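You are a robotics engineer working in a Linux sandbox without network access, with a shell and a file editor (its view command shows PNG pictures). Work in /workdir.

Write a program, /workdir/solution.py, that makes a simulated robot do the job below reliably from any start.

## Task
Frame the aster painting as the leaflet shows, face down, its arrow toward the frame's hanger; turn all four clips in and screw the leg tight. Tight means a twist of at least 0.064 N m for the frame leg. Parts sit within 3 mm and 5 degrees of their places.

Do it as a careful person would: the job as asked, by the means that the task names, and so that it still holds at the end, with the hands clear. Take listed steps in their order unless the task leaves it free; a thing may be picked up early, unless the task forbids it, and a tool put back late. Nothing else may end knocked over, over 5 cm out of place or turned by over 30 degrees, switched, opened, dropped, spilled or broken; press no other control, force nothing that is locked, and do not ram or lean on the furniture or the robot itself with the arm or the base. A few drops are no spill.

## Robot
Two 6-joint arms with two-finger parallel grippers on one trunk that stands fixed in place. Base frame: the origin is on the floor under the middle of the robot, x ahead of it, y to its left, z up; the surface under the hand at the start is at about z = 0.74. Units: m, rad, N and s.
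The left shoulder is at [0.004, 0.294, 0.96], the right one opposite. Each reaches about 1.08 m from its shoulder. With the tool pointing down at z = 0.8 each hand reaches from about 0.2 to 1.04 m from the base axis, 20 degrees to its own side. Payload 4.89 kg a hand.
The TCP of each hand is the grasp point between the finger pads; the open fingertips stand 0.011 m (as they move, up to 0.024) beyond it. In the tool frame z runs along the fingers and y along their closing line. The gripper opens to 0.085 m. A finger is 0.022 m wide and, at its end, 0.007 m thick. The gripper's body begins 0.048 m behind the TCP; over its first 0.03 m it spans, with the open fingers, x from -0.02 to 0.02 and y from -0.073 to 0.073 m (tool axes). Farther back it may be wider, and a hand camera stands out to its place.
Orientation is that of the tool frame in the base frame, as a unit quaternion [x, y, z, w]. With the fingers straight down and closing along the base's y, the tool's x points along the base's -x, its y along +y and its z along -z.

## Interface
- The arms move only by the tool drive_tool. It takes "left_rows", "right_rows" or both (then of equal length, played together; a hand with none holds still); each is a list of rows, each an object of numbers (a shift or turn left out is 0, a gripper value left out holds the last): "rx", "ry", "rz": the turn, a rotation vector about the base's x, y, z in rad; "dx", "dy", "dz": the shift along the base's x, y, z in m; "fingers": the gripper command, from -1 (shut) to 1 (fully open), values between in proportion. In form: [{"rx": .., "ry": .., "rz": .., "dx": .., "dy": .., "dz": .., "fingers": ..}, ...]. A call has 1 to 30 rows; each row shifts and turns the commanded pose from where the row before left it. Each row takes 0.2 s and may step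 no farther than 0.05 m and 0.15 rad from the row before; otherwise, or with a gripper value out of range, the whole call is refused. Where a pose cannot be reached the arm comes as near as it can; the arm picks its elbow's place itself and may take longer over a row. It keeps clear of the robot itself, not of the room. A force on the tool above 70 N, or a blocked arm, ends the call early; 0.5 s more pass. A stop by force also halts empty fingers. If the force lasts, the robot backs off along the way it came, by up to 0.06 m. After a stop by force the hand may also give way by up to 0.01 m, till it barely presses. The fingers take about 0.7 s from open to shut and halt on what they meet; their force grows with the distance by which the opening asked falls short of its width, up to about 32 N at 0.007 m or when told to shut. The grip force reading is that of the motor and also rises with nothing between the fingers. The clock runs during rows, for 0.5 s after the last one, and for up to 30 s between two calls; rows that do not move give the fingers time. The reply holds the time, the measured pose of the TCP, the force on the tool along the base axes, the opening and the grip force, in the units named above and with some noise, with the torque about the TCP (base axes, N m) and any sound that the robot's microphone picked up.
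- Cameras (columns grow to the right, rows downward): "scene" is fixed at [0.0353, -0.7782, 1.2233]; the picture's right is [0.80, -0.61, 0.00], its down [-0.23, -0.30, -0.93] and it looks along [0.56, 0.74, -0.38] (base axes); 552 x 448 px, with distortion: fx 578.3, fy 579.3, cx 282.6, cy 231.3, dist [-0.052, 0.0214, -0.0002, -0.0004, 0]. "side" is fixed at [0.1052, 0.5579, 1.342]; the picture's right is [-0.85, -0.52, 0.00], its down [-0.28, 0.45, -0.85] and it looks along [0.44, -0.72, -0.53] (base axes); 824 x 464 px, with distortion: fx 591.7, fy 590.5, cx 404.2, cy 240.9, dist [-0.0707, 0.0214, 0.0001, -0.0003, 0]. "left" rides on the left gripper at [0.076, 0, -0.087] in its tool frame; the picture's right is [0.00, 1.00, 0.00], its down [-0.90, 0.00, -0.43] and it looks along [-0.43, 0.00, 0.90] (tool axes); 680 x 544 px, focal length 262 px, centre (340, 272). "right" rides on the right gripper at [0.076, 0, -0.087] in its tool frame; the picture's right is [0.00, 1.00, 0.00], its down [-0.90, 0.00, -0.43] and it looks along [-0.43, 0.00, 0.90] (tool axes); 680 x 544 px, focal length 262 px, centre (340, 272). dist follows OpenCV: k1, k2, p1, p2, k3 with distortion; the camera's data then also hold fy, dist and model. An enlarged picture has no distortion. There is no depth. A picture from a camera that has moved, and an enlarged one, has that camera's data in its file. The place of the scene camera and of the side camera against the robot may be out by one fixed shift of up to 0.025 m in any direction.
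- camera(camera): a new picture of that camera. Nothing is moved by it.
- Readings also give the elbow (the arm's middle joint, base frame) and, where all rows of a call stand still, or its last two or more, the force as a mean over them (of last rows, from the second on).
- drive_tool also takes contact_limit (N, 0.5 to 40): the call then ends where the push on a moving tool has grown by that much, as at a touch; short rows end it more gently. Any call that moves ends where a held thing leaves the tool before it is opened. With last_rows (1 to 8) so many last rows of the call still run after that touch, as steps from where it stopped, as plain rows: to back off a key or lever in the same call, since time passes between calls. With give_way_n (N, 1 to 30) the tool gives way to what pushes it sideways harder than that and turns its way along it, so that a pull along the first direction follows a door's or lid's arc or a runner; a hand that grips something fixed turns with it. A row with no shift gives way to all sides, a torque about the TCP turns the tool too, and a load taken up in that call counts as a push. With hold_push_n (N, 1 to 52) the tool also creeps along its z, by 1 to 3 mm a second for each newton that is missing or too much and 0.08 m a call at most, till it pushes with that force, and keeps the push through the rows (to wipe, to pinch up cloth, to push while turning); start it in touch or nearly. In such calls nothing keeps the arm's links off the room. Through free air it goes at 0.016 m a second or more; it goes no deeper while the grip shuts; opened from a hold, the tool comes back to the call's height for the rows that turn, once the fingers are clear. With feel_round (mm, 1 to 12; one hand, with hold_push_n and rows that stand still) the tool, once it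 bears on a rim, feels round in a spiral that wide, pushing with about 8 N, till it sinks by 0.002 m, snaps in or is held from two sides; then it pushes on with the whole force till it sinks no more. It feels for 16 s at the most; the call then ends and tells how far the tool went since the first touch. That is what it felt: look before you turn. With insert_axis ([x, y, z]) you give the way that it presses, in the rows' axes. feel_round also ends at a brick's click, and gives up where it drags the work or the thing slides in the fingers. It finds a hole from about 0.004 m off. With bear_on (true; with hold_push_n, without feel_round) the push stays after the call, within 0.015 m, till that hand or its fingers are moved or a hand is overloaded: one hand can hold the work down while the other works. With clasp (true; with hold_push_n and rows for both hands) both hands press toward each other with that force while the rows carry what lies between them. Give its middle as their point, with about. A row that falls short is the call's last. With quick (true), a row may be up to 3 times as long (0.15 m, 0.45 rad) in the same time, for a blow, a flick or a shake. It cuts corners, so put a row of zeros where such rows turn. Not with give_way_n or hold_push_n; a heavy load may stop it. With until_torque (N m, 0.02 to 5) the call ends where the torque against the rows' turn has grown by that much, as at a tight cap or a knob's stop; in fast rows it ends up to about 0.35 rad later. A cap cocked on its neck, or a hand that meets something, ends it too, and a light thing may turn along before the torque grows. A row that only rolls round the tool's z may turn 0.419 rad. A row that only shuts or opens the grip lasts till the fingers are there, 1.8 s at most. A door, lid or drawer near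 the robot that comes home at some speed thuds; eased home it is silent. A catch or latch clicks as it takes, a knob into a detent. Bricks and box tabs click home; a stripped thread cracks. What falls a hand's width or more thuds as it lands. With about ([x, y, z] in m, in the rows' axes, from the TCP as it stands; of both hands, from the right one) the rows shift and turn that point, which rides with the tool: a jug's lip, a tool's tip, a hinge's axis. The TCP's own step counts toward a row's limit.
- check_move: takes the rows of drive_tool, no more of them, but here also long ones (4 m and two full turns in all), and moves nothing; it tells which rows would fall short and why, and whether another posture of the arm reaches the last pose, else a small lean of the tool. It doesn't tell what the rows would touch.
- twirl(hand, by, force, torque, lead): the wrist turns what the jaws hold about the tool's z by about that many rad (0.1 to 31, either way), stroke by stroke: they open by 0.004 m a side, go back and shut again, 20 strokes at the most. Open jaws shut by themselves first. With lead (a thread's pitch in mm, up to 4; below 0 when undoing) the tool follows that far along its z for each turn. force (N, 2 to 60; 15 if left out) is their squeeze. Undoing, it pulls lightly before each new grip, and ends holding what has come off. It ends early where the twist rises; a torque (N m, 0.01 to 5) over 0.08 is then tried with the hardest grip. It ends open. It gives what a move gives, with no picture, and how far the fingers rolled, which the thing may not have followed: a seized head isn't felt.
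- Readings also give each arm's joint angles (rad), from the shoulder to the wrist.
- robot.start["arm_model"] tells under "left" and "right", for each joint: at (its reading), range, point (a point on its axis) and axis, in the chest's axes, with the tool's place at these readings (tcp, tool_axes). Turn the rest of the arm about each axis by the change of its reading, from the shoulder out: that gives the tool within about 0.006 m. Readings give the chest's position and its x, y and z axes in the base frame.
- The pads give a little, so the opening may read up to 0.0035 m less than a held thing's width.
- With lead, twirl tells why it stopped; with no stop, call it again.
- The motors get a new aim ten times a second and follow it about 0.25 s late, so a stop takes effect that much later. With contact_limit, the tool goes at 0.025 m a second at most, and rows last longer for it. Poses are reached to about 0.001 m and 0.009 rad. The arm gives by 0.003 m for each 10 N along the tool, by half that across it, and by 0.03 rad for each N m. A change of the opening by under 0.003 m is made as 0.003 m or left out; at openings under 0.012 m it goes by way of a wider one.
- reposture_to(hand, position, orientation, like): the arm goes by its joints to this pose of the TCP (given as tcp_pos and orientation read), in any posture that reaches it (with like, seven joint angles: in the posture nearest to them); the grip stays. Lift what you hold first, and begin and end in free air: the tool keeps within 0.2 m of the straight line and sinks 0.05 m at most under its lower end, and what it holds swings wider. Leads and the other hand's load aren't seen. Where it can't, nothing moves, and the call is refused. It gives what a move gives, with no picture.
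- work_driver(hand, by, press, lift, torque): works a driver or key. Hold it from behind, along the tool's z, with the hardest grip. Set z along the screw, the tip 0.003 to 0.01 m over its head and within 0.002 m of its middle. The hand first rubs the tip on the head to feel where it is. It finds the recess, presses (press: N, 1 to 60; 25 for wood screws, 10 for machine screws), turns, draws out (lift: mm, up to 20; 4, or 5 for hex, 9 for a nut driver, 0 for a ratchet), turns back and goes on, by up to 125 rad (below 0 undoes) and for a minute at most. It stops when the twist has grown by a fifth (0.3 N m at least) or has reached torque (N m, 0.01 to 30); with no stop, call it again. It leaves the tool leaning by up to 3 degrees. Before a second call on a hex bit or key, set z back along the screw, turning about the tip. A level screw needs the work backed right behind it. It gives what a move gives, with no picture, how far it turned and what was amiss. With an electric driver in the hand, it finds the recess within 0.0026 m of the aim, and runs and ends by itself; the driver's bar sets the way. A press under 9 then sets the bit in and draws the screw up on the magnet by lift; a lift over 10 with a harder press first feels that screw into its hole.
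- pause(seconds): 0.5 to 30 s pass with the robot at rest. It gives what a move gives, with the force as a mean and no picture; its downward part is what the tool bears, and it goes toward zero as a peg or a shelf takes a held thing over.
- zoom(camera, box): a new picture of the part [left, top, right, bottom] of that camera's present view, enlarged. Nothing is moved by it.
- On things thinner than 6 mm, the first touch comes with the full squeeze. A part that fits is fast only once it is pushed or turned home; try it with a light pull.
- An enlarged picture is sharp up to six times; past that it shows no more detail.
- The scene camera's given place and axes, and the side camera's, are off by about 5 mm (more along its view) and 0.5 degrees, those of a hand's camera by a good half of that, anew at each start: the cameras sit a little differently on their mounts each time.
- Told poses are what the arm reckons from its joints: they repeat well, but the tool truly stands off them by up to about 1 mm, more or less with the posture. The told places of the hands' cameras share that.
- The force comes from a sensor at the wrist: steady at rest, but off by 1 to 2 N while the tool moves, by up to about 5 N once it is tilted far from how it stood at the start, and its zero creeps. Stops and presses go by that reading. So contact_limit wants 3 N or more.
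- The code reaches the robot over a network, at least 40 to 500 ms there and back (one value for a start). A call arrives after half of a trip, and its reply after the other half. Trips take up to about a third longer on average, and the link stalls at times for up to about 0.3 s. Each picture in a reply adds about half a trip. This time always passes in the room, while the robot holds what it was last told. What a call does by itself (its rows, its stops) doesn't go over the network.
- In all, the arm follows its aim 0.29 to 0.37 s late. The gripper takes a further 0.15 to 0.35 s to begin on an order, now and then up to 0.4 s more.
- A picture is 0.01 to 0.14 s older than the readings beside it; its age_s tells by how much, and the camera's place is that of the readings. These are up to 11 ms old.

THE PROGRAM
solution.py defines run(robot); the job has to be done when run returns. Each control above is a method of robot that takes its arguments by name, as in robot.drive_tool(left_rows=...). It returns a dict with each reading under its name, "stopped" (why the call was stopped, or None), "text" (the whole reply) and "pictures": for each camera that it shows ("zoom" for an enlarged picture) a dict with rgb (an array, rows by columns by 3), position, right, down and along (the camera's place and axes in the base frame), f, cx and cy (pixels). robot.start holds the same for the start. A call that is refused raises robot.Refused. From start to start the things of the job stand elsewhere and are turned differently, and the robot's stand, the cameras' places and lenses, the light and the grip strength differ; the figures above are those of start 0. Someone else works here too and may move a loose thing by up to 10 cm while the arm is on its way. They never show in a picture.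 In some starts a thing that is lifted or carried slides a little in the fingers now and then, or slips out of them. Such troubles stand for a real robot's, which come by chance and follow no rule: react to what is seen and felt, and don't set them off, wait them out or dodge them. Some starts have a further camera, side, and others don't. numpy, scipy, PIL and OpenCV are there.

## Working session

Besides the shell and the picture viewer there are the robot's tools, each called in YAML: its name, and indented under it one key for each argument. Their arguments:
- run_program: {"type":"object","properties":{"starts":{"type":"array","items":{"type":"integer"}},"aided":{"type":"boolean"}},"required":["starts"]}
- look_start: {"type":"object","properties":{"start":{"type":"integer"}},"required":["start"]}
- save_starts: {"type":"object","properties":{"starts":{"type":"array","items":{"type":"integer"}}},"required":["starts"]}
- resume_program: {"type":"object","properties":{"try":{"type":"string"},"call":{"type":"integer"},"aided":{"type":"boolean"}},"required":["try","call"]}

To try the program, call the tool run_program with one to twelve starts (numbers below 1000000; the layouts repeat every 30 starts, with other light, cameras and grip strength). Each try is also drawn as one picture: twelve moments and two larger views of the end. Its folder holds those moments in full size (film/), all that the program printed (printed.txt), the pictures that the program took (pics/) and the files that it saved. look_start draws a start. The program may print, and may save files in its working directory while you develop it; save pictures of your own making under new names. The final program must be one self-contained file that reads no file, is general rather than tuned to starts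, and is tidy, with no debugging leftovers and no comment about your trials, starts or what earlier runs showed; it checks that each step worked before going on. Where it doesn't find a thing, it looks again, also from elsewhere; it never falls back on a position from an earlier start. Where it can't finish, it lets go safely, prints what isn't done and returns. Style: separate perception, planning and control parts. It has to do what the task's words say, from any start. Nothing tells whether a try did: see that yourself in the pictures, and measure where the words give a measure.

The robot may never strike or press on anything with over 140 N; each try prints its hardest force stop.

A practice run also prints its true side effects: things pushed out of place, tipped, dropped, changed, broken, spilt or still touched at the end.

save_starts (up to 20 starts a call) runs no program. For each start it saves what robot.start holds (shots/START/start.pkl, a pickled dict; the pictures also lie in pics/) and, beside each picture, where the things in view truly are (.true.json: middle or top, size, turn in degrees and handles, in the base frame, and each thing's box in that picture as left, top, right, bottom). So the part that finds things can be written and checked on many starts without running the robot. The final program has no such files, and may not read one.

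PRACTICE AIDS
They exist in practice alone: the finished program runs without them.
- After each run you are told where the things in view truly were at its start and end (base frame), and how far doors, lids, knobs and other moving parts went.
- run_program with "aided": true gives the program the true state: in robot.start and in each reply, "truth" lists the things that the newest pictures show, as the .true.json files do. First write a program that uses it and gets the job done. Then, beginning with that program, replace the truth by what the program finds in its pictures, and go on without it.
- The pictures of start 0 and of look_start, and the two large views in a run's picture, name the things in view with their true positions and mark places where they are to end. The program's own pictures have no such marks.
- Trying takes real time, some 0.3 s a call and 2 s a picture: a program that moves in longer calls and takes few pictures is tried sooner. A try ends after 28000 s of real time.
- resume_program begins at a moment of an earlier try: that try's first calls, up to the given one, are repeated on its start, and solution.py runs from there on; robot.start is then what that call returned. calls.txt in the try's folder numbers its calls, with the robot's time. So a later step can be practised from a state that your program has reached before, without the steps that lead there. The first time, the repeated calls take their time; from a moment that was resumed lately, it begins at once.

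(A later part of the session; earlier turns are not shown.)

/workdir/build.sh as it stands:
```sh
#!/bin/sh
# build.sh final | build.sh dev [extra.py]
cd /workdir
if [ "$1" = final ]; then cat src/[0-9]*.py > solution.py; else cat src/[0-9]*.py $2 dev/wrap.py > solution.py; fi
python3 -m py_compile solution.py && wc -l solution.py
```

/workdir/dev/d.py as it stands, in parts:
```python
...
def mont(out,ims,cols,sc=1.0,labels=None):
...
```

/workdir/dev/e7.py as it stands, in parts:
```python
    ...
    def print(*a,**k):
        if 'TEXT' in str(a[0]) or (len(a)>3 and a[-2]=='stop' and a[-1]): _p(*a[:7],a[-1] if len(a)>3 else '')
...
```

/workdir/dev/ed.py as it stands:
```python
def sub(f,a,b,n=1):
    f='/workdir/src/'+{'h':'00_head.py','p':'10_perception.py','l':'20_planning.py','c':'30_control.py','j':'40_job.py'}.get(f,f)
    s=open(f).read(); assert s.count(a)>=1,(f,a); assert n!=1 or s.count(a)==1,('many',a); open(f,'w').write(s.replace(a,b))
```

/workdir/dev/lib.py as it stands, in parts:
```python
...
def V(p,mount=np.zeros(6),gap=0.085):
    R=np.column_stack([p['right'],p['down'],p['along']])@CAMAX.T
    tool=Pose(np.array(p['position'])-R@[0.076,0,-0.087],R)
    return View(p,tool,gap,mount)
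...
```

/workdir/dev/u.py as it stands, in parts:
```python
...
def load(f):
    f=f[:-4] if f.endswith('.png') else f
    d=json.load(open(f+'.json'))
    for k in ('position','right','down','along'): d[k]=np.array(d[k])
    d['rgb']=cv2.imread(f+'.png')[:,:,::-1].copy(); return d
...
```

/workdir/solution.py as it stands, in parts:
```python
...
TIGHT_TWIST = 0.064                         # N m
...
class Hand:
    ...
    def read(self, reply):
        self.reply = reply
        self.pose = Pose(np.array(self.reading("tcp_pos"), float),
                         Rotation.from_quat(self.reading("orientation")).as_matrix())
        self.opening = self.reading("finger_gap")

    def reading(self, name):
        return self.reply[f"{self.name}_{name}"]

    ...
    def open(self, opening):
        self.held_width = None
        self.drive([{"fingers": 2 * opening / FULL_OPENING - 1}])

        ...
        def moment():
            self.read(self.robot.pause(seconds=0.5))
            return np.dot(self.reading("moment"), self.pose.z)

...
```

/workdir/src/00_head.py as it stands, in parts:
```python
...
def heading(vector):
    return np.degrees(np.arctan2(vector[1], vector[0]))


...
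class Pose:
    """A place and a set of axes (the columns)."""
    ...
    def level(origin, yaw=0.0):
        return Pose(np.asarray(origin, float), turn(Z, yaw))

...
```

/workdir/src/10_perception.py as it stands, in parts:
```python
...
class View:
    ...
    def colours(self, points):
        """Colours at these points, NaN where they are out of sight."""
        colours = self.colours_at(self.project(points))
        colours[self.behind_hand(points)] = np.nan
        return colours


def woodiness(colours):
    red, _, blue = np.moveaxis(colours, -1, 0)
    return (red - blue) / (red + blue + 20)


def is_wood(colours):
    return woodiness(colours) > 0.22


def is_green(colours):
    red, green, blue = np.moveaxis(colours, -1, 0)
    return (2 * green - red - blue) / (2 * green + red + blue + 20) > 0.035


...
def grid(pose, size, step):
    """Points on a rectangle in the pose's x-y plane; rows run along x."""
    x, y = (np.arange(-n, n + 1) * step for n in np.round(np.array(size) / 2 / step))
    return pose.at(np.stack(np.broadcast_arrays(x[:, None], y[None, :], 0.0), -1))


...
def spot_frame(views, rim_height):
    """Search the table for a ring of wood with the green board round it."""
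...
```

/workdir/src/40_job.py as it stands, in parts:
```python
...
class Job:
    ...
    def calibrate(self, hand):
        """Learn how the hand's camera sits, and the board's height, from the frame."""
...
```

```bash
cd /workdir; for s in 119 120; do echo == $s; grep -c SPOIL runs/022_start$s/log.txt; grep -E "tighten|height" runs/022_start$s/log.txt | tail -14 | cut -c1-200; done
```

```text
== 119
8
    = height 0.7625
265 fit_leg>tighten twirl r t715 p[426.3  67.7 823.5] F[0.3, 0.6, -0.1] M[-0.08, 0.03, 0.01] gap 22.7/0 q7 0.7 || fingers rolled: 12.566 | strokes: 6
266 fit_leg>tighten twirl r t762 p[426.7  68.  823.4] F[0.3, 0.3, 0.1] M[-0.01, 0.03, 0.0] gap 22.7/0 q7 -1.1 || fingers rolled: 6.318 | strokes: 6 | stopped: the twist at the wrist rose to the torque
267 fit_leg>tighten pause
268 fit_leg>tighten drive r t764 p[426.7  68.  823.4] F[0.2, 0.4, 0.0] M[-0.01, 0.02, -0.01] gap 14.8/25 q7 -1.1
269 fit_leg>tighten drive r t767 p[426.8  68.2 823.4] F[0.4, 0.0, 0.0] M[0.01, 0.05, 0.1] gap 14.8/25 q7 -0.9
270 fit_leg>tighten pause
271 fit_leg>tighten drive r t770 p[426.8  68.2 823.4] F[0.1, 0.4, 0.1] M[-0.04, 0.0, 0.02] gap 36.8/0 q7 -0.9
272 fit_leg>tighten drive r t772 p[426.5  67.5 865.7] F[0.2, 0.0, -0.2] M[0.0, 0.0, -0.03] gap 36.8/0 q7 -0.9
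273 fit_leg>tighten drive r t776 p[426.9  69.2 862.6] F[0.2, 0.1, 0.0] M[-0.01, 0.02, 0.02] gap 0.0/20 q7 0.7
274 fit_leg>tighten drive r t778 p[426.7  68.8 854.8] F[0.2, -0.1, 1.0] M[0.02, 0.06, 0.02] gap 0.0/20 q7 0.7 || stopped in row 9 (right hand): the force on the tool changed by as much as was asked; t
275 fit_leg>tighten drive r t780 p[426.7  68.8 854.8] F[0.1, 0.1, 0.7] M[0.01, 0.04, 0.02] gap 0.0/20 q7 0.7 || stopped in row 4 (right hand): the force on the tool changed by as much as was asked; th
    = height 0.8311
276 fit_leg>tighten drive r t782 p[426.7  68.8 864.5] F[0.2, 0.3, -0.5] M[-0.04, 0.0, 0.0] gap 0.0/20 q7 0.7
== 120
7
    = height 0.7628
266 fit_leg>tighten twirl r t659 p[522.7 -82.7 823.5] F[0.4, -0.1, -0.3] M[0.03, 0.05, 0.0] gap 22.4/0 q7 0.4 || fingers rolled: 12.566 | strokes: 6
267 fit_leg>tighten twirl r t698 p[523.  -82.7 824.3] F[0.5, -0.1, 0.3] M[0.01, 0.04, 0.0] gap 22.4/0 q7 -0.3 || fingers rolled: 6.51 | strokes: 5 | stopped: the twist at the wrist rose to the torque 
268 fit_leg>tighten pause
269 fit_leg>tighten drive r t701 p[523.  -82.7 824.3] F[0.6, -0.5, 0.2] M[0.07, 0.07, 0.01] gap 14.8/43 q7 -0.3
270 fit_leg>tighten drive r t703 p[523.  -83.1 824.4] F[0.8, -0.4, 0.8] M[0.02, 0.09, 0.21] gap 14.8/43 q7 -0.0
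271 fit_leg>tighten pause
272 fit_leg>tighten drive r t706 p[523.  -83.1 824.4] F[0.9, 0.2, 0.5] M[-0.04, 0.11, 0.0] gap 37.5/0 q7 -0.0
273 fit_leg>tighten drive r t707 p[522.9 -83.  866.8] F[0.5, -0.5, -0.5] M[0.07, 0.05, -0.01] gap 37.5/0 q7 -0.0
274 fit_leg>tighten drive r t710 p[522.8 -83.2 862.4] F[0.5, 0.5, 0.3] M[-0.07, 0.06, 0.03] gap 0.0/35 q7 0.4
275 fit_leg>tighten drive r t712 p[523.1 -83.  854.6] F[0.3, -0.6, 1.4] M[0.09, 0.07, 0.02] gap 0.0/35 q7 0.4 || stopped in row 9 (right hand): the force on the tool changed by as much as was asked; t
276 fit_leg>tighten drive r t714 p[523.2 -83.  854.6] F[0.2, -0.2, 1.2] M[0.03, 0.04, 0.02] gap 0.0/35 q7 0.4 || stopped in row 4 (right hand): the force on the tool changed by as much as was asked; t
    = height 0.8309
277 fit_leg>tighten drive r t715 p[523.2 -83.1 864.3] F[0.3, 0.2, -0.3] M[-0.04, 0.03, -0.02] gap 0.0/35 q7 0.4
```

```bash
cd /workdir/dev; python3 - <<'E'
from ed import sub
sub('c','''        def moment():
            self.read(self.robot.pause(seconds=0.5))
            return np.dot(self.reading("moment"), self.pose.z)

''','''        def moment():
            readings = [self.robot.pause(seconds=0.5)[f"{self.name}_moment"] for _ in range(3)]
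            return np.mean(readings, 0) @ self.pose.z

''')
sub('j','if twist > 1.2 * TIGHT_TWIST and','if twist > TIGHT_TWIST and')
E
cd ..; ./build.sh final; python3 -m pyflakes solution.py; awk 'length>105{print FILENAME":"FNR": "length}' solution.py
```

```text
1326 solution.py
solution.py:805: 107
solution.py:818: 109
solution.py:1147: 106
solution.py:1223: 107
python3.13: No module named pyflakes
```

run_program:
  starts: [201,202,203,204,205,206,207,208,209,210,211,212]

```text
start 201: the program ran to its end; ended at 740 s after 255 calls; force stops 0; side effects: none; picture: runs/023_start201/film.png
truly, at the start (base frame, m): acrylic pane middle [0.295, -0.225, 0.799], turned -90.0 degrees; window mount middle [0.43, 0.255, 0.799], turned -90.0 degrees; aster painting middle [0.43, -0.225, 0.799], turned -90.0 degrees; frame backboard middle [0.291, 0.255, 0.799], turned -90.0 degrees; frame leg middle [0.26, -0.055, 0.788], turned -90.0 degrees; picture frame leaflet middle [0.674, 0.105, 0.873], turned -101.0 degrees; far turn clip middle [0.458, 0.047, 0.767], turned to 0.0 degrees (shut 0.0, open 90.0); left turn clip middle [0.402, 0.098, 0.767], turned to 0.0 degrees (shut 0.0, open 90.0)
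truly, at the end (base frame, m): acrylic pane middle [0.397, 0.009, 0.755], turned -88.0 degrees; window mount middle [0.397, 0.009, 0.757], turned -88.0 degrees; aster painting middle [0.396, 0.01, 0.759], turned -88.0 degrees; frame backboard middle [0.397, 0.009, 0.764], turned -88.0 degrees; frame leg middle [0.423, 0.01, 0.797], turned -90.0 degrees; left turn clip middle [0.386, 0.081, 0.767], turned to 90.0 degrees (shut 0.0, open 90.0); right turn clip middle [0.408, -0.063, 0.767], turned to 91.6 degrees (shut 0.0, open 90.0); near turn clip middle [0.351, -0.031, 0.767], turned to 90.0 degrees (shut 0.0, open 90.0); far turn clip middle [0.443, 0.053, 0.767], turned to 89.4 degrees (shut 0.0, open 90.0)
truly, parts that move: far turn clip turns from 0 (shut) to 90 (open) degrees: 0 at the start, 0 to 89.4 on the way, 89.4 at the end; left turn clip turns from 0 (shut) to 90 (open) degrees: 0 at the start, 0 to 90.1 on the way, 90 at the end; near turn clip turns from 0 (shut) to 90 (open) degrees: 0 at the start, 0 to 90 on the way, 90 at the end; right turn clip turns from 0 (shut) to 90 (open) degrees: 0 at the start, 0 to 91.6 on the way, 91.6 at the end
The leg bears a twist of 0.12 N m.
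The painting is framed, the clips are turned in and the leg is tight.

start 202: the program ran to its end; ended at 687 s after 255 calls; force stops 0; side effects: none; picture: runs/023_start202/film.png
truly, at the start (base frame, m): acrylic pane middle [0.295, -0.225, 0.799], turned -90.0 degrees; window mount middle [0.43, 0.255, 0.799], turned -90.0 degrees; aster painting middle [0.43, -0.225, 0.799], turned -90.0 degrees; frame backboard middle [0.291, 0.255, 0.799], turned -90.0 degrees; frame leg middle [0.26, -0.055, 0.788], turned -90.0 degrees; left turn clip middle [0.402, 0.098, 0.767], turned to 0.0 degrees (shut 0.0, open 90.0); far turn clip middle [0.458, 0.047, 0.767], turned to 0.0 degrees (shut 0.0, open 90.0); picture frame leaflet middle [0.668, -0.063, 0.873], turned -92.0 degrees; picture frame middle [0.4, 0.015, 0.757], turned -90.0 degrees; right turn clip middle [0.398, -0.068, 0.767], turned to 0.0 degrees (shut 0.0, open 90.0); picture frame drawing board middle [0.37, 0.015, 0.75], turned -90.0 degrees; near turn clip middle [0.342, -0.033, 0.767], turned to 0.0 degrees (shut 0.0, open 90.0)
truly, at the end (base frame, m): acrylic pane middle [0.4, 0.02, 0.755], turned -90.0 degrees; window mount middle [0.4, 0.02, 0.757], turned -90.0 degrees; aster painting middle [0.399, 0.02, 0.759], turned -90.0 degrees; frame backboard middle [0.4, 0.02, 0.764], turned -90.0 degrees; frame leg middle [0.426, 0.02, 0.797], turned -92.0 degrees; left turn clip middle [0.391, 0.092, 0.767], turned to 89.6 degrees (shut 0.0, open 90.0); right turn clip middle [0.408, -0.053, 0.767], turned to 90.2 degrees (shut 0.0, open 90.0); far turn clip middle [0.447, 0.062, 0.767], turned to 89.9 degrees (shut 0.0, open 90.0); near turn clip middle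 [0.352, -0.019, 0.767], turned to 90.7 degrees (shut 0.0, open 90.0)
truly, parts that move: left turn clip turns from 0 (shut) to 90 (open) degrees: 0 at the start, 0 to 89.6 on the way, 89.6 at the end; far turn clip turns from 0 (shut) to 90 (open) degrees: 0 at the start, 0 to 90 on the way, 89.9 at the end; right turn clip turns from 0 (shut) to 90 (open) degrees: 0 at the start, 0 to 90.2 on the way, 90.2 at the end; near turn clip turns from 0 (shut) to 90 (open) degrees: 0 at the start, 0 to 90.7 on the way, 90.7 at the end
The leg bears a twist of 0.13 N m.
The painting is framed, the clips are turned in and the leg is tight.

start 203: the program ran to its end; ended at 641 s after 256 calls; force stops 0; side effects: none; picture: runs/023_start203/film.png
truly, at the start (base frame, m): acrylic pane middle [0.345, -0.225, 0.799], turned -90.0 degrees; window mount middle [0.48, 0.255, 0.799], turned -90.0 degrees; aster painting middle [0.48, -0.225, 0.799], turned -90.0 degrees; frame backboard middle [0.341, 0.255, 0.799], turned -90.0 degrees; frame leg middle [0.31, -0.055, 0.788], turned -90.0 degrees; picture frame leaflet middle [0.727, 0.073, 0.873], turned -94.0 degrees; left turn clip middle [0.452, 0.098, 0.767], turned to 0.0 degrees (shut 0.0, open 90.0); far turn clip middle [0.508, 0.047, 0.767], turned to 0.0 degrees (shut 0.0, open 90.0); picture frame middle [0.45, 0.015, 0.757], turned -90.0 degrees; right turn clip middle [0.448, -0.068, 0.767], turned to 0.0 degrees (shut 0.0, open 90.0); picture frame drawing board middle [0.42, 0.015, 0.75], turned -90.0 degrees; near turn clip middle [0.392, -0.033, 0.767], turned to 0.0 degrees (shut 0.0, open 90.0)
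truly, at the end (base frame, m): acrylic pane middle [0.446, 0.013, 0.755], turned -89.0 degrees; window mount middle [0.445, 0.014, 0.757], turned -89.0 degrees; aster painting middle [0.445, 0.013, 0.759], turned -89.0 degrees; frame backboard middle [0.446, 0.014, 0.764], turned -89.0 degrees; frame leg middle [0.472, 0.014, 0.797], turned -92.0 degrees; right turn clip middle [0.456, -0.059, 0.767], turned to 92.2 degrees (shut 0.0, open 90.0); left turn clip middle [0.436, 0.086, 0.767], turned to 90.3 degrees (shut 0.0, open 90.0); near turn clip middle [0.399, -0.026, 0.767], turned to 89.9 degrees (shut 0.0, open 90.0); far turn clip middle [0.492, 0.057, 0.767], turned to 89.7 degrees (shut 0.0, open 90.0)
truly, parts that move: left turn clip turns from 0 (shut) to 90 (open) degrees: 0 at the start, 0 to 90.3 on the way, 90.3 at the end; far turn clip turns from 0 (shut) to 90 (open) degrees: 0 at the start, 0 to 89.7 on the way, 89.7 at the end; right turn clip turns from 0 (shut) to 90 (open) degrees: 0 at the start, 0 to 92.3 on the way, 92.2 at the end; near turn clip turns from 0 (shut) to 90 (open) degrees: 0 at the start, 0 to 89.9 on the way, 89.9 at the end
The leg bears a twist of 0.11 N m.
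The painting is framed, the clips are turned in and the leg is tight.

start 204: the program ran to its end; ended at 717 s after 254 calls; force stops 0; side effects: none; picture: runs/023_start204/film.png
truly, at the start (base frame, m): acrylic pane middle [0.295, -0.225, 0.799], turned -90.0 degrees; window mount middle [0.43, 0.255, 0.799], turned -90.0 degrees; aster painting middle [0.43, -0.225, 0.799], turned -90.0 degrees; frame backboard middle [0.291, 0.255, 0.799], turned -90.0 degrees; frame leg middle [0.26, -0.055, 0.788], turned -90.0 degrees; picture frame leaflet middle [0.673, 0.065, 0.873], turned -95.0 degrees; right turn clip middle [0.398, -0.068, 0.767], turned to 0.0 degrees (shut 0.0, open 90.0); far turn clip middle [0.458, 0.047, 0.767], turned to 0.0 degrees (shut 0.0, open 90.0); left turn clip middle [0.402, 0.098, 0.767], turned to 0.0 degrees (shut 0.0, open 90.0)
truly, at the end (base frame, m): acrylic pane middle [0.399, 0.011, 0.755], turned -88.0 degrees; window mount middle [0.398, 0.011, 0.757], turned -89.0 degrees; aster painting middle [0.398, 0.012, 0.759], turned -89.0 degrees; frame backboard middle [0.398, 0.011, 0.764], turned -89.0 degrees; frame leg middle [0.424, 0.012, 0.797], turned -91.0 degrees; right turn clip middle [0.408, -0.061, 0.767], turned to 89.9 degrees (shut 0.0, open 90.0); left turn clip middle [0.388, 0.083, 0.767], turned to 90.0 degrees (shut 0.0, open 90.0); near turn clip middle [0.352, -0.028, 0.767], turned to 90.4 degrees (shut 0.0, open 90.0); far turn clip middle [0.444, 0.054, 0.767], turned to 89.5 degrees (shut 0.0, open 90.0)
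truly, parts that move: right turn clip turns from 0 (shut) to 90 (open) degrees: 0 at the start, 0 to 90.3 on the way, 89.9 at the end; far turn clip turns from 0 (shut) to 90 (open) degrees: 0 at the start, 0 to 89.5 on the way, 89.5 at the end; left turn clip turns from 0 (shut) to 90 (open) degrees: 0 at the start, 0 to 90 on the way, 90 at the end; near turn clip turns from 0 (shut) to 90 (open) degrees: 0 at the start, 0 to 90.5 on the way, 90.4 at the end
The leg bears a twist of 0.07 N m.
The painting is framed, the clips are turned in and the leg is tight.

start 205: the program ran to its end; ended at 106 s after 44 calls; force stops 0; side effects: none; picture: runs/023_start205/film.png
truly, at the start (base frame, m): acrylic pane middle [0.295, -0.225, 0.799], turned -90.0 degrees; window mount middle [0.43, 0.255, 0.799], turned -90.0 degrees; aster painting middle [0.43, -0.225, 0.799], turned -90.0 degrees; frame backboard middle [0.291, 0.255, 0.799], turned -90.0 degrees; frame leg middle [0.26, -0.055, 0.788], turned -90.0 degrees; picture frame leaflet middle [0.64, 0.105, 0.873], turned -89.0 degrees; light switch rocker middle [0.986, 0.35, 1.143], turned to 7.0 degrees (shut -7.0, open 7.0); right turn clip middle [0.398, -0.068, 0.767], turned to 0.0 degrees (shut 0.0, open 90.0); left turn clip middle [0.402, 0.098, 0.767], turned to 0.0 degrees (shut 0.0, open 90.0); far turn clip middle [0.458, 0.047, 0.767], turned to 0.0 degrees (shut 0.0, open 90.0); picture frame middle [0.4, 0.015, 0.757], turned -90.0 degrees; near turn clip middle [0.342, -0.033, 0.767], turned to 0.0 degrees (shut 0.0, open 90.0)
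truly, at the end (base frame, m): acrylic pane middle [0.295, -0.225, 0.799], turned -90.0 degrees; window mount middle [0.43, 0.255, 0.799], turned -90.0 degrees; aster painting middle [0.43, -0.225, 0.799], turned -90.0 degrees; frame backboard middle [0.291, 0.255, 0.799], turned -90.0 degrees; frame leg middle [0.26, -0.055, 0.788], turned -90.0 degrees; left turn clip middle [0.402, 0.098, 0.767], turned to 0.0 degrees (shut 0.0, open 90.0); right turn clip middle [0.398, -0.068, 0.767], turned to 0.0 degrees (shut 0.0, open 90.0); near turn clip middle [0.342, -0.033, 0.767], turned to 0.0 degrees (shut 0.0, open 90.0); picture frame leaflet middle [0.64, 0.105, 0.873], turned -89.0 degrees; far turn clip middle [0.458, 0.047, 0.767], turned to 0.0 degrees (shut 0.0, open 90.0)
truly, parts that move: light switch rocker turns from -7 (shut) to 7 (open) degrees: 7 at the start, 7 to 7 on the way, 7 at the end; right turn clip turns from 0 (shut) to 90 (open) degrees: 0 at the start, 0 to 0 on the way, 0 at the end; left turn clip turns from 0 (shut) to 90 (open) degrees: 0 at the start, 0 to 0 on the way, 0 at the end; far turn clip turns from 0 (shut) to 90 (open) degrees: 0 at the start, 0 to 0 on the way, 0 at the end; near turn clip turns from 0 (shut) to 90 (open) degrees: 0 at the start, 0 to 0 on the way, 0 at the end
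Stopped: the left camera can't make out the frame. Not done: finding the parts, laying in the pane, laying in the mount, laying in the painting, laying in the backboard, turning the clips in, screwing the leg on.

start 206: the program ran to its end; ended at 641 s after 253 calls; force stops 0; side effects: none; picture: runs/023_start206/film.png
truly, at the start (base frame, m): acrylic pane middle [0.295, -0.175, 0.799], turned -90.0 degrees; window mount middle [0.43, 0.305, 0.799], turned -90.0 degrees; aster painting middle [0.43, -0.175, 0.799], turned -90.0 degrees; frame backboard middle [0.291, 0.305, 0.799], turned -90.0 degrees; frame leg middle [0.26, -0.005, 0.788], turned -90.0 degrees; picture frame leaflet middle [0.69, 0.112, 0.873], turned -100.0 degrees; left turn clip middle [0.402, 0.148, 0.767], turned to 0.0 degrees (shut 0.0, open 90.0); far turn clip middle [0.458, 0.097, 0.767], turned to 0.0 degrees (shut 0.0, open 90.0); right turn clip middle [0.398, -0.018, 0.767], turned to 0.0 degrees (shut 0.0, open 90.0); picture frame middle [0.4, 0.065, 0.757], turned -90.0 degrees; near turn clip middle [0.342, 0.017, 0.767], turned to 0.0 degrees (shut 0.0, open 90.0); picture frame drawing board middle [0.37, 0.065, 0.75], turned -90.0 degrees; light switch rocker middle [0.986, 0.4, 1.143], turned to 7.0 degrees (shut -7.0, open 7.0)
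truly, at the end (base frame, m): acrylic pane middle [0.397, 0.07, 0.755], turned -90.0 degrees; window mount middle [0.397, 0.069, 0.757], turned -90.0 degrees; aster painting middle [0.397, 0.069, 0.759], turned -90.0 degrees; frame backboard middle [0.398, 0.07, 0.764], turned -90.0 degrees; frame leg middle [0.424, 0.07, 0.797], turned -90.0 degrees; left turn clip middle [0.389, 0.142, 0.767], turned to 89.6 degrees (shut 0.0, open 90.0); right turn clip middle [0.406, -0.003, 0.767], turned to 90.2 degrees (shut 0.0, open 90.0); near turn clip middle [0.35, 0.031, 0.767], turned to 90.1 degrees (shut 0.0, open 90.0); far turn clip middle [0.445, 0.111, 0.767], turned to 89.7 degrees (shut 0.0, open 90.0)
truly, parts that move: left turn clip turns from 0 (shut) to 90 (open) degrees: 0 at the start, 0 to 89.6 on the way, 89.6 at the end; far turn clip turns from 0 (shut) to 90 (open) degrees: 0 at the start, 0 to 89.7 on the way, 89.7 at the end; right turn clip turns from 0 (shut) to 90 (open) degrees: 0 at the start, 0 to 90.2 on the way, 90.2 at the end; near turn clip turns from 0 (shut) to 90 (open) degrees: 0 at the start, 0 to 90.1 on the way, 90.1 at the end; light switch rocker turns from -7 (shut) to 7 (open) degrees: 7 at the start, 7 to 7 on the way, 7 at the end
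The leg bears a twist of 0.12 N m.
The painting is framed, the clips are turned in and the leg is tight.

start 207: the program ran to its end; ended at 740 s after 270 calls; force stops 0; side effects: none; picture: runs/023_start207/film.png
truly, at the start (base frame, m): acrylic pane middle [0.295, -0.225, 0.799], turned -90.0 degrees; window mount middle [0.43, 0.255, 0.799], turned -90.0 degrees; aster painting middle [0.43, -0.225, 0.799], turned -90.0 degrees; frame backboard middle [0.291, 0.255, 0.799], turned -90.0 degrees; frame leg middle [0.26, -0.055, 0.788], turned -90.0 degrees; left turn clip middle [0.402, 0.098, 0.767], turned to 0.0 degrees (shut 0.0, open 90.0); far turn clip middle [0.458, 0.047, 0.767], turned to 0.0 degrees (shut 0.0, open 90.0); picture frame leaflet middle [0.673, -0.027, 0.873], turned -97.0 degrees; picture frame middle [0.4, 0.015, 0.757], turned -90.0 degrees; picture frame drawing board middle [0.37, 0.015, 0.75], turned -90.0 degrees; right turn clip middle [0.398, -0.068, 0.767], turned to 0.0 degrees (shut 0.0, open 90.0); near turn clip middle [0.342, -0.033, 0.767], turned to 0.0 degrees (shut 0.0, open 90.0)
truly, at the end (base frame, m): acrylic pane middle [0.401, 0.011, 0.755], turned -91.0 degrees; window mount middle [0.4, 0.012, 0.757], turned -91.0 degrees; aster painting middle [0.4, 0.012, 0.759], turned -91.0 degrees; frame backboard middle [0.4, 0.012, 0.764], turned -91.0 degrees; frame leg middle [0.426, 0.012, 0.797], turned -91.0 degrees; right turn clip middle [0.408, -0.061, 0.767], turned to 90.0 degrees (shut 0.0, open 90.0); left turn clip middle [0.393, 0.084, 0.767], turned to 90.0 degrees (shut 0.0, open 90.0); near turn clip middle [0.352, -0.026, 0.767], turned to 89.9 degrees (shut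 0.0, open 90.0); far turn clip middle [0.448, 0.053, 0.767], turned to 89.1 degrees (shut 0.0, open 90.0)
truly, parts that move: left turn clip turns from 0 (shut) to 90 (open) degrees: 0 at the start, 0 to 90 on the way, 90 at the end; far turn clip turns from 0 (shut) to 90 (open) degrees: 0 at the start, 0 to 89.1 on the way, 89.1 at the end; right turn clip turns from 0 (shut) to 90 (open) degrees: 0 at the start, 0 to 90 on the way, 90 at the end; near turn clip turns from 0 (shut) to 90 (open) degrees: 0 at the start, 0 to 89.9 on the way, 89.9 at the end
The leg bears a twist of 0.07 N m.
The painting is framed, the clips are turned in and the leg is tight.

start 208: the program ran to its end; ended at 765 s after 305 calls; force stops 0; side effects: none; picture: runs/023_start208/film.png
truly, at the start (base frame, m): acrylic pane middle [0.345, -0.325, 0.799], turned -90.0 degrees; window mount middle [0.48, 0.155, 0.799], turned -90.0 degrees; aster painting middle [0.48, -0.325, 0.799], turned -90.0 degrees; frame backboard middle [0.341, 0.155, 0.799], turned -90.0 degrees; frame leg middle [0.31, -0.155, 0.788], turned -90.0 degrees; left turn clip middle [0.452, -0.002, 0.767], turned to 0.0 degrees (shut 0.0, open 90.0); far turn clip middle [0.508, -0.053, 0.767], turned to 0.0 degrees (shut 0.0, open 90.0); picture frame leaflet middle [0.692, -0.125, 0.873], turned -90.0 degrees; picture frame middle [0.45, -0.085, 0.757], turned -90.0 degrees; picture frame drawing board middle [0.42, -0.085, 0.75], turned -90.0 degrees; near turn clip middle [0.392, -0.133, 0.767], turned to 0.0 degrees (shut 0.0, open 90.0); right turn clip middle [0.448, -0.168, 0.767], turned to 0.0 degrees (shut 0.0, open 90.0)
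truly, at the end (base frame, m): acrylic pane middle [0.448, -0.082, 0.755], turned -90.0 degrees; window mount middle [0.448, -0.082, 0.757], turned -90.0 degrees; aster painting middle [0.448, -0.081, 0.759], turned -90.0 degrees; frame backboard middle [0.448, -0.082, 0.764], turned -90.0 degrees; frame leg middle [0.474, -0.082, 0.797], turned -91.0 degrees; left turn clip middle [0.44, -0.01, 0.767], turned to 90.2 degrees (shut 0.0, open 90.0); right turn clip middle [0.456, -0.155, 0.767], turned to 89.8 degrees (shut 0.0, open 90.0); near turn clip middle [0.401, -0.12, 0.767], turned to 90.1 degrees (shut 0.0, open 90.0); far turn clip middle [0.496, -0.04, 0.767], turned to 89.9 degrees (shut 0.0, open 90.0)
truly, parts that move: left turn clip turns from 0 (shut) to 90 (open) degrees: 0 at the start, 0 to 90.3 on the way, 90.2 at the end; far turn clip turns from 0 (shut) to 90 (open) degrees: 0 at the start, 0 to 89.9 on the way, 89.9 at the end; near turn clip turns from 0 (shut) to 90 (open) degrees: 0 at the start, 0 to 90.1 on the way, 90.1 at the end; right turn clip turns from 0 (shut) to 90 (open) degrees: 0 at the start, 0 to 89.8 on the way, 89.8 at the end
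Stopped: the leg doesn't get tight. Not done: screwing the leg on.

start 209: the program ran to its end; ended at 685 s after 260 calls; force stops 0; side effects: none; picture: runs/023_start209/film.png
truly, at the start (base frame, m): acrylic pane middle [0.295, -0.175, 0.799], turned -90.0 degrees; window mount middle [0.43, 0.305, 0.799], turned -90.0 degrees; aster painting middle [0.43, -0.175, 0.799], turned -90.0 degrees; frame backboard middle [0.291, 0.305, 0.799], turned -90.0 degrees; frame leg middle [0.26, -0.005, 0.788], turned -90.0 degrees; picture frame leaflet middle [0.656, 0.12, 0.873], turned -84.0 degrees; light switch rocker middle [0.986, 0.4, 1.143], turned to 7.0 degrees (shut -7.0, open 7.0); right turn clip middle [0.398, -0.018, 0.767], turned to 0.0 degrees (shut 0.0, open 90.0); far turn clip middle [0.458, 0.097, 0.767], turned to 0.0 degrees (shut 0.0, open 90.0); near turn clip middle [0.342, 0.017, 0.767], turned to 0.0 degrees (shut 0.0, open 90.0); picture frame middle [0.4, 0.065, 0.757], turned -90.0 degrees; picture frame drawing board middle [0.37, 0.065, 0.75], turned -90.0 degrees; left turn clip middle [0.402, 0.148, 0.767], turned to 0.0 degrees (shut 0.0, open 90.0)
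truly, at the end (base frame, m): acrylic pane middle [0.394, 0.067, 0.755], turned -88.0 degrees; window mount middle [0.393, 0.068, 0.757], turned -89.0 degrees; aster painting middle [0.393, 0.068, 0.759], turned -89.0 degrees; frame backboard middle [0.394, 0.069, 0.764], turned -89.0 degrees; frame leg middle [0.42, 0.069, 0.797], turned -92.0 degrees; left turn clip middle [0.383, 0.14, 0.767], turned to 90.1 degrees (shut 0.0, open 90.0); right turn clip middle [0.404, -0.004, 0.767], turned to 91.8 degrees (shut 0.0, open 90.0); far turn clip middle [0.44, 0.111, 0.767], turned to 90.4 degrees (shut 0.0, open 90.0); near turn clip middle [0.347, 0.029, 0.767], turned to 90.7 degrees (shut 0.0, open 90.0)
truly, parts that move: light switch rocker turns from -7 (shut) to 7 (open) degrees: 7 at the start, 7 to 7 on the way, 7 at the end; right turn clip turns from 0 (shut) to 90 (open) degrees: 0 at the start, 0 to 91.8 on the way, 91.8 at the end; far turn clip turns from 0 (shut) to 90 (open) degrees: 0 at the start, 0 to 90.4 on the way, 90.4 at the end; near turn clip turns from 0 (shut) to 90 (open) degrees: 0 at the start, 0 to 90.7 on the way, 90.7 at the end; left turn clip turns from 0 (shut) to 90 (open) degrees: 0 at the start, 0 to 90.1 on the way, 90.1 at the end
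The leg bears a twist of 0.14 N m.
The painting is framed, the clips are turned in and the leg is tight.

start 210: the program ran to its end; ended at 751 s after 266 calls; force stops 0; side effects: none; picture: runs/023_start210/film.png
truly, at the start (base frame, m): acrylic pane middle [0.395, -0.325, 0.799], turned -90.0 degrees; window mount middle [0.53, 0.155, 0.799], turned -90.0 degrees; aster painting middle [0.53, -0.325, 0.799], turned -90.0 degrees; frame backboard middle [0.391, 0.155, 0.799], turned -90.0 degrees; frame leg middle [0.36, -0.155, 0.788], turned -90.0 degrees; left turn clip middle [0.502, -0.002, 0.767], turned to 0.0 degrees (shut 0.0, open 90.0); picture frame leaflet middle [0.768, -0.059, 0.873], turned -99.0 degrees; far turn clip middle [0.558, -0.053, 0.767], turned to 0.0 degrees (shut 0.0, open 90.0); picture frame middle [0.5, -0.085, 0.757], turned -90.0 degrees; right turn clip middle [0.498, -0.168, 0.767], turned to 0.0 degrees (shut 0.0, open 90.0); picture frame drawing board middle [0.47, -0.085, 0.75], turned -90.0 degrees; near turn clip middle [0.442, -0.133, 0.767], turned to 0.0 degrees (shut 0.0, open 90.0)
truly, at the end (base frame, m): acrylic pane middle [0.502, -0.079, 0.755], turned -91.0 degrees; window mount middle [0.502, -0.08, 0.757], turned -91.0 degrees; aster painting middle [0.502, -0.079, 0.759], turned -91.0 degrees; frame backboard middle [0.502, -0.08, 0.764], turned -92.0 degrees; frame leg middle [0.528, -0.08, 0.797], turned -91.0 degrees; left turn clip middle [0.496, -0.007, 0.767], turned to 90.3 degrees (shut 0.0, open 90.0); right turn clip middle [0.508, -0.153, 0.767], turned to 89.7 degrees (shut 0.0, open 90.0); near turn clip middle [0.454, -0.117, 0.767], turned to 89.6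 degrees (shut 0.0, open 90.0); far turn clip middle [0.551, -0.039, 0.767], turned to 90.2 degrees (shut 0.0, open 90.0)
truly, parts that move: left turn clip turns from 0 (shut) to 90 (open) degrees: 0 at the start, 0 to 90.3 on the way, 90.3 at the end; far turn clip turns from 0 (shut) to 90 (open) degrees: 0 at the start, 0 to 90.3 on the way, 90.2 at the end; right turn clip turns from 0 (shut) to 90 (open) degrees: 0 at the start, 0 to 89.7 on the way, 89.7 at the end; near turn clip turns from 0 (shut) to 90 (open) degrees: 0 at the start, 0 to 89.6 on the way, 89.6 at the end
The leg bears a twist of 0.11 N m.
The painting is framed, the clips are turned in and the leg is tight.

start 211: the program ran to its end; ended at 669 s after 275 calls; force stops 0; side effects: none; picture: runs/023_start211/film.png
truly, at the start (base frame, m): acrylic pane middle [0.345, -0.275, 0.799], turned -90.0 degrees; window mount middle [0.48, 0.205, 0.799], turned -90.0 degrees; aster painting middle [0.48, -0.275, 0.799], turned -90.0 degrees; frame backboard middle [0.341, 0.205, 0.799], turned -90.0 degrees; frame leg middle [0.31, -0.105, 0.788], turned -90.0 degrees; picture frame leaflet middle [0.709, 0.033, 0.873], turned -90.0 degrees; left turn clip middle [0.452, 0.048, 0.767], turned to 0.0 degrees (shut 0.0, open 90.0); far turn clip middle [0.508, -0.003, 0.767], turned to 0.0 degrees (shut 0.0, open 90.0); picture frame middle [0.45, -0.035, 0.757], turned -90.0 degrees; picture frame drawing board middle [0.42, -0.035, 0.75], turned -90.0 degrees; near turn clip middle [0.392, -0.083, 0.767], turned to 0.0 degrees (shut 0.0, open 90.0); right turn clip middle [0.448, -0.118, 0.767], turned to 0.0 degrees (shut 0.0, open 90.0)
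truly, at the end (base frame, m): acrylic pane middle [0.447, -0.036, 0.755], turned -91.0 degrees; window mount middle [0.448, -0.036, 0.757], turned -91.0 degrees; aster painting middle [0.448, -0.037, 0.759], turned -91.0 degrees; frame backboard middle [0.448, -0.036, 0.764], turned -91.0 degrees; frame leg middle [0.474, -0.037, 0.797], turned -91.0 degrees; left turn clip middle [0.441, 0.036, 0.767], turned to 90.6 degrees (shut 0.0, open 90.0); right turn clip middle [0.455, -0.109, 0.767], turned to 90.2 degrees (shut 0.0, open 90.0); near turn clip middle [0.4, -0.074, 0.767], turned to 90.1 degrees (shut 0.0, open 90.0); far turn clip middle [0.496, 0.005, 0.767], turned to 89.9 degrees (shut 0.0, open 90.0)
truly, parts that move: left turn clip turns from 0 (shut) to 90 (open) degrees: 0 at the start, 0 to 90.6 on the way, 90.6 at the end; far turn clip turns from 0 (shut) to 90 (open) degrees: 0 at the start, 0 to 89.9 on the way, 89.9 at the end; near turn clip turns from 0 (shut) to 90 (open) degrees: 0 at the start, 0 to 90.2 on the way, 90.1 at the end; right turn clip turns from 0 (shut) to 90 (open) degrees: 0 at the start, 0 to 90.2 on the way, 90.2 at the end
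The leg bears a twist of 0.14 N m.
The painting is framed, the clips are turned in and the leg is tight.

start 212: the program ran to its end; ended at 668 s after 255 calls; force stops 0; side effects: none; picture: runs/023_start212/film.png
truly, at the start (base frame, m): acrylic pane middle [0.295, -0.225, 0.799], turned -90.0 degrees; window mount middle [0.43, 0.255, 0.799], turned -90.0 degrees; aster painting middle [0.43, -0.225, 0.799], turned -90.0 degrees; frame backboard middle [0.291, 0.255, 0.799], turned -90.0 degrees; frame leg middle [0.26, -0.055, 0.788], turned -90.0 degrees; picture frame leaflet middle [0.663, 0.144, 0.873], turned -94.0 degrees; far turn clip middle [0.458, 0.047, 0.767], turned to 0.0 degrees (shut 0.0, open 90.0); left turn clip middle [0.402, 0.098, 0.767], turned to 0.0 degrees (shut 0.0, open 90.0)
truly, at the end (base frame, m): acrylic pane middle [0.403, 0.012, 0.755], turned -91.0 degrees; window mount middle [0.402, 0.012, 0.757], turned -91.0 degrees; aster painting middle [0.402, 0.011, 0.759], turned -91.0 degrees; frame backboard middle [0.403, 0.012, 0.764], turned -92.0 degrees; frame leg middle [0.429, 0.011, 0.797], turned -91.0 degrees; right turn clip middle [0.409, -0.061, 0.767], turned to 89.9 degrees (shut 0.0, open 90.0); left turn clip middle [0.396, 0.084, 0.767], turned to 90.0 degrees (shut 0.0, open 90.0); near turn clip middle [0.355, -0.025, 0.767], turned to 89.9 degrees (shut 0.0, open 90.0); picture frame leaflet middle [0.663, 0.144, 0.873], turned -94.0 degrees; far turn clip middle [0.451, 0.053, 0.767], turned to 89.6 degrees (shut 0.0, open 90.0)
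truly, parts that move: far turn clip turns from 0 (shut) to 90 (open) degrees: 0 at the start, 0 to 89.7 on the way, 89.6 at the end; left turn clip turns from 0 (shut) to 90 (open) degrees: 0 at the start, 0 to 90 on the way, 90 at the end; near turn clip turns from 0 (shut) to 90 (open) degrees: 0 at the start, 0 to 89.9 on the way, 89.9 at the end; right turn clip turns from 0 (shut) to 90 (open) degrees: 0 at the start, 0 to 89.9 on the way, 89.9 at the end
The leg bears a twist of 0.11 N m.
The painting is framed, the clips are turned in and the leg is tight.
```

```bash
cd /workdir; cp solution.py tmp/sol_023.py; ls runs/023_start205/pics | grep png | tr '\n' ' '; cat dev/d.py; cd dev; cat > t15.py <<'E'
from lib import *
import sys
def pics(run):
    out=[]
    for f in sorted(glob.glob(f'/workdir/runs/{run}/pics/*.png')):
        if os.path.basename(f).startswith('000'): continue
        j=json.load(open(f[:-4]+'.json')); j['rgb']=cv2.imread(f)[:,:,::-1]; j['file']=f; out.append(j)
    return out
if __name__=='__main__':
    P=pics('023_start205')
    ims=[cv2.resize(p['rgb'],None,fx=0.5,fy=0.5,interpolation=cv2.INTER_AREA) for p in P[:9]]
    cv2.imwrite('/workdir/tmp/a.png',np.vstack([np.hstack(ims[i:i+3]) for i in (0,3,6)])[:,:,::-1])
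E
python3 t15.py
```

```text
000_left.png 000_right.png 000_scene.png 000_side.png 002_left.png 005_right.png 010_left.png 013_left.png 016_left.png 018_left.png 021_left.png 024_left.png 027_left.png 029_left.png 032_left.png 034_left.png 037_left.png 040_left.png 043_left.png 045_left.png 048_left.png 051_left.png 053_left.png 056_left.png import pickle,cv2,numpy as np
STARTS=[0,16,18,20,22,23,41,58]
def data(s):
    p,T=pickle.load(open(f'/workdir/runs/012_start{s}/data.pkl','rb'))
    return {x['tag']:x for x in p},T
def mont(out,ims,cols,sc=1.0,labels=None):
    o=[]
    for k,i in enumerate(ims):
        i=np.ascontiguousarray(np.clip(i,0,255).astype(np.uint8))
        if i.ndim==2: i=np.dstack([i]*3)
        if sc!=1: i=cv2.resize(i,None,fx=sc,fy=sc,interpolation=cv2.INTER_AREA)
        if labels: cv2.putText(i,str(labels[k]),(4,14),0,0.45,(255,255,0),1)
        o.append(i)
    H=max(i.shape[0] for i in o);W=max(i.shape[1] for i in o)
    def pad(i):
        z=np.zeros((H,W,3),np.uint8); z[:i.shape[0],:i.shape[1]]=i; return z
    o=[pad(i) for i in o]
    while len(o)%cols: o.append(np.zeros((H,W,3),np.uint8))
    cv2.imwrite(out,np.vstack([np.hstack(o[i:i+cols]) for i in range(0,len(o),cols)])[:,:,::-1])
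```

View /workdir/tmp/a.png

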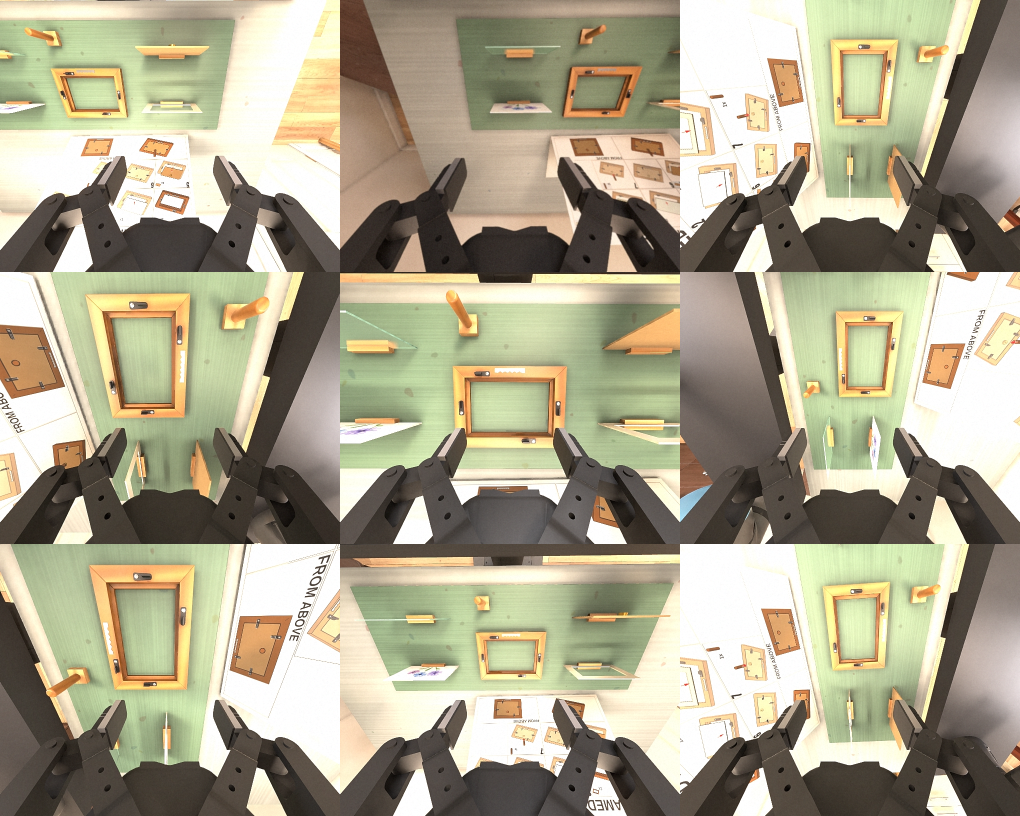

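```bash
cd /workdir/dev; cat > t16.py <<'E'
from t15 import *
import lib
P=pics('023_start205')
vs=[V(p) for p in P]
fr=spot_frame(vs[:2],0.764); print(fr.origin,heading(fr.x))
_b=lib.borne_out
def b(s,l): print('support',s); return _b(s,l)
lib.borne_out=b
r=calibrate(vs[2:7],fr,False)
print(r)
v=vs[6]; F=Pose.level([0.4,0.015,0.764])
G=grid(F,(0.2,0.25),0.0005); C=v.colours(G)
mont('/workdir/tmp/a.png',[np.nan_to_num(C),np.nan_to_num(128+2*(C[...,0]-C[...,1])),np.nan_to_num(128+1*(C[...,0]-C[...,2])),np.nan_to_num(is_wood(C)*255)],2,0.9)
print(C[40:80:3,150].round())
print(C[320:360:3,150].round())
E
python3 t16.py
```

```text
[0.4  0.01 0.76] 0.0
support [0.5  0.97 0.79 1.  ]
None
[[189. 206. 159.]
 [187. 205. 158.]
 [182. 199. 152.]
 [179. 196. 150.]
 [176. 191. 150.]
 [165. 178. 139.]
 [158. 170. 132.]
 [165. 168. 125.]
 [214. 189. 128.]
 [252. 201. 122.]
 [254. 194. 113.]
 [254. 188. 112.]
 [252. 184. 117.]
 [190. 144. 106.]]
[[255. 236. 130.]
 [255. 234. 131.]
 [254. 228. 127.]
 [254. 220. 123.]
 [254. 212. 123.]
 [253. 203. 123.]
 [244. 200. 132.]
 [181. 167. 121.]
 [166. 172. 134.]
 [167. 175. 138.]
 [169. 180. 140.]
 [176. 188. 147.]
 [183. 195. 152.]
 [185. 198. 154.]]
```

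View /workdir/tmp/a.png

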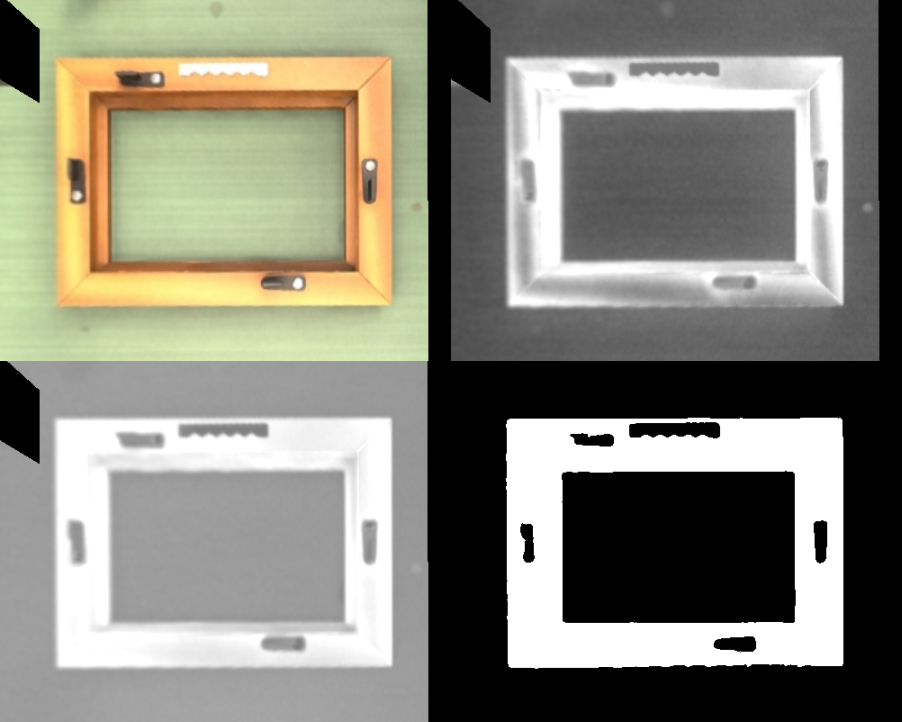

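```bash
cd /workdir/dev; cat > t17.py <<'E'
from lib import *
rows={}
for d in sorted(glob.glob('/workdir/runs/0[12]*')):
    s=d.split('start')[-1]
    for side in ('left','right'):
        fs=sorted(f for f in glob.glob(d+f'/pics/*_{side}.png') if not os.path.basename(f).startswith('000'))
        if len(fs)<8: continue
        o=[]
        for f in fs[1:8]:
            im=cv2.GaussianBlur(cv2.imread(f)[:,:,::-1].astype(np.float32),(0,0),1.5)[:330]
            g=is_green(im)&(im[...,1]>im[...,0]-5); w=(woodiness(im)>0.25)&(im[...,0]>im[...,1]*1.05)
            o.append([*np.median(im[g],0),*np.median(im[w],0)])
        rows[s+side[0]]=np.median(o,0)
K=list(rows); A=np.array([rows[k] for k in K]); print(len(K))
for name,x in dict(G=A[:,1],RG=A[:,0]/A[:,1],BG=A[:,2]/A[:,1],woodR=A[:,3],wRG=A[:,3]/A[:,4],wBG=A[:,5]/A[:,4]).items():
    i=np.argsort(x); print(name,np.percentile(x,[0,2,10,50,90,98,100]),[K[j] for j in i[:3]],[K[j] for j in i[-3:]])
E
python3 t17.py; cat t5.py
```

```text
109
G [ 86.93 102.83 111.3  130.06 144.66 165.22 204.05] ['18r', '209l', '22l'] ['114r', '207r', '205l']
RG [0.86 0.87 0.88 0.91 0.94 0.96 0.97] ['209r', '1r', '19l'] ['25l', '29r', '210l']
BG [0.75 0.75 0.76 0.79 0.81 0.83 0.85] ['58r', '25l', '25r'] ['106l', '118l', '107l']
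woodR [110.26 128.86 141.41 165.46 181.99 206.56 236.92] ['18r', '22l', '209l'] ['207r', '205l', '114r']
wRG [1.28 1.33 1.34 1.39 1.46 1.48 1.52] ['209r', '117l', '207l'] ['25l', '109r', '58l']
wBG [0.58 0.59 0.61 0.63 0.66 0.68 0.7 ] ['58r', '23r', '18r'] ['111l', '120l', '14l']
from lib import *
import time
for s in STARTS:
    P,T=data(s); F=np.array(T['picture frame']['centre']); F[2]=0.764
    M={};G={}
    for side in('left','right'): M[side],G[side]=calibrate([V(P[f'cal{i}_{side}']) for i in range(5)],Pose.level(F,0),True)
    W=lambda t,side:V(P[f'{t}_{side}'],M[side])
    t=time.time()
    H,B=find_stands([W(t,side) for side in M for t in('side0','side1','side2')],Pose.level(F-0.016*Z))
    print(s,'holders',[((h.origin-F)[:2]*1e3).round(0).tolist()+[round(heading(h.x))] for h in H],'blocks',[((h.origin-F)[:2]*1e3).round(0).tolist() for h in B],'%.1fs'%(time.time()-t))
    for h in H:
        side='left' if h.origin[1]>F[1] else 'right'
        v=W('pre0' if h.origin[0]>F[0] else 'pre1',side)
        g=fit_wooden_top([v],h,HOLDER_SIZE,(0.004,0.002,0.001))
        o='   fit %s'%(None if g is None else (((g.origin-F)[:2]*1e3).round(1),round(heading(g.x),2)),)
        v=W('side0',side); t=time.time(); f=fit_standing(v,g or h)
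        if f is not None:
            k,p=read_face(v,f); o+=' sheet %s lean %.1f %s %s %.1fs'%((f.origin-F)*1e3,np.degrees(f.x[0]),k,None if p is None else (p.x.round(),p.z.round()),time.time()-t)
        print(o,'frame',(G[side].origin-F)[:2]*1e3)
    for side in M:
        v=W('cal1',side); f=facing_from_hanger(v,G[side]); print('   clips',heading(f.x).round(1),[((c.screw[:2]*1e3).round(1).tolist(),round(c.to_go)) for c in find_clips(v,f)])
    b=fit_wooden_top([W('legz','right')],B[0],BLOCK_SIZE,(0.004,0.002,0.001)) if B else None; print('   block',b and (b.origin-F)*1e3)
```

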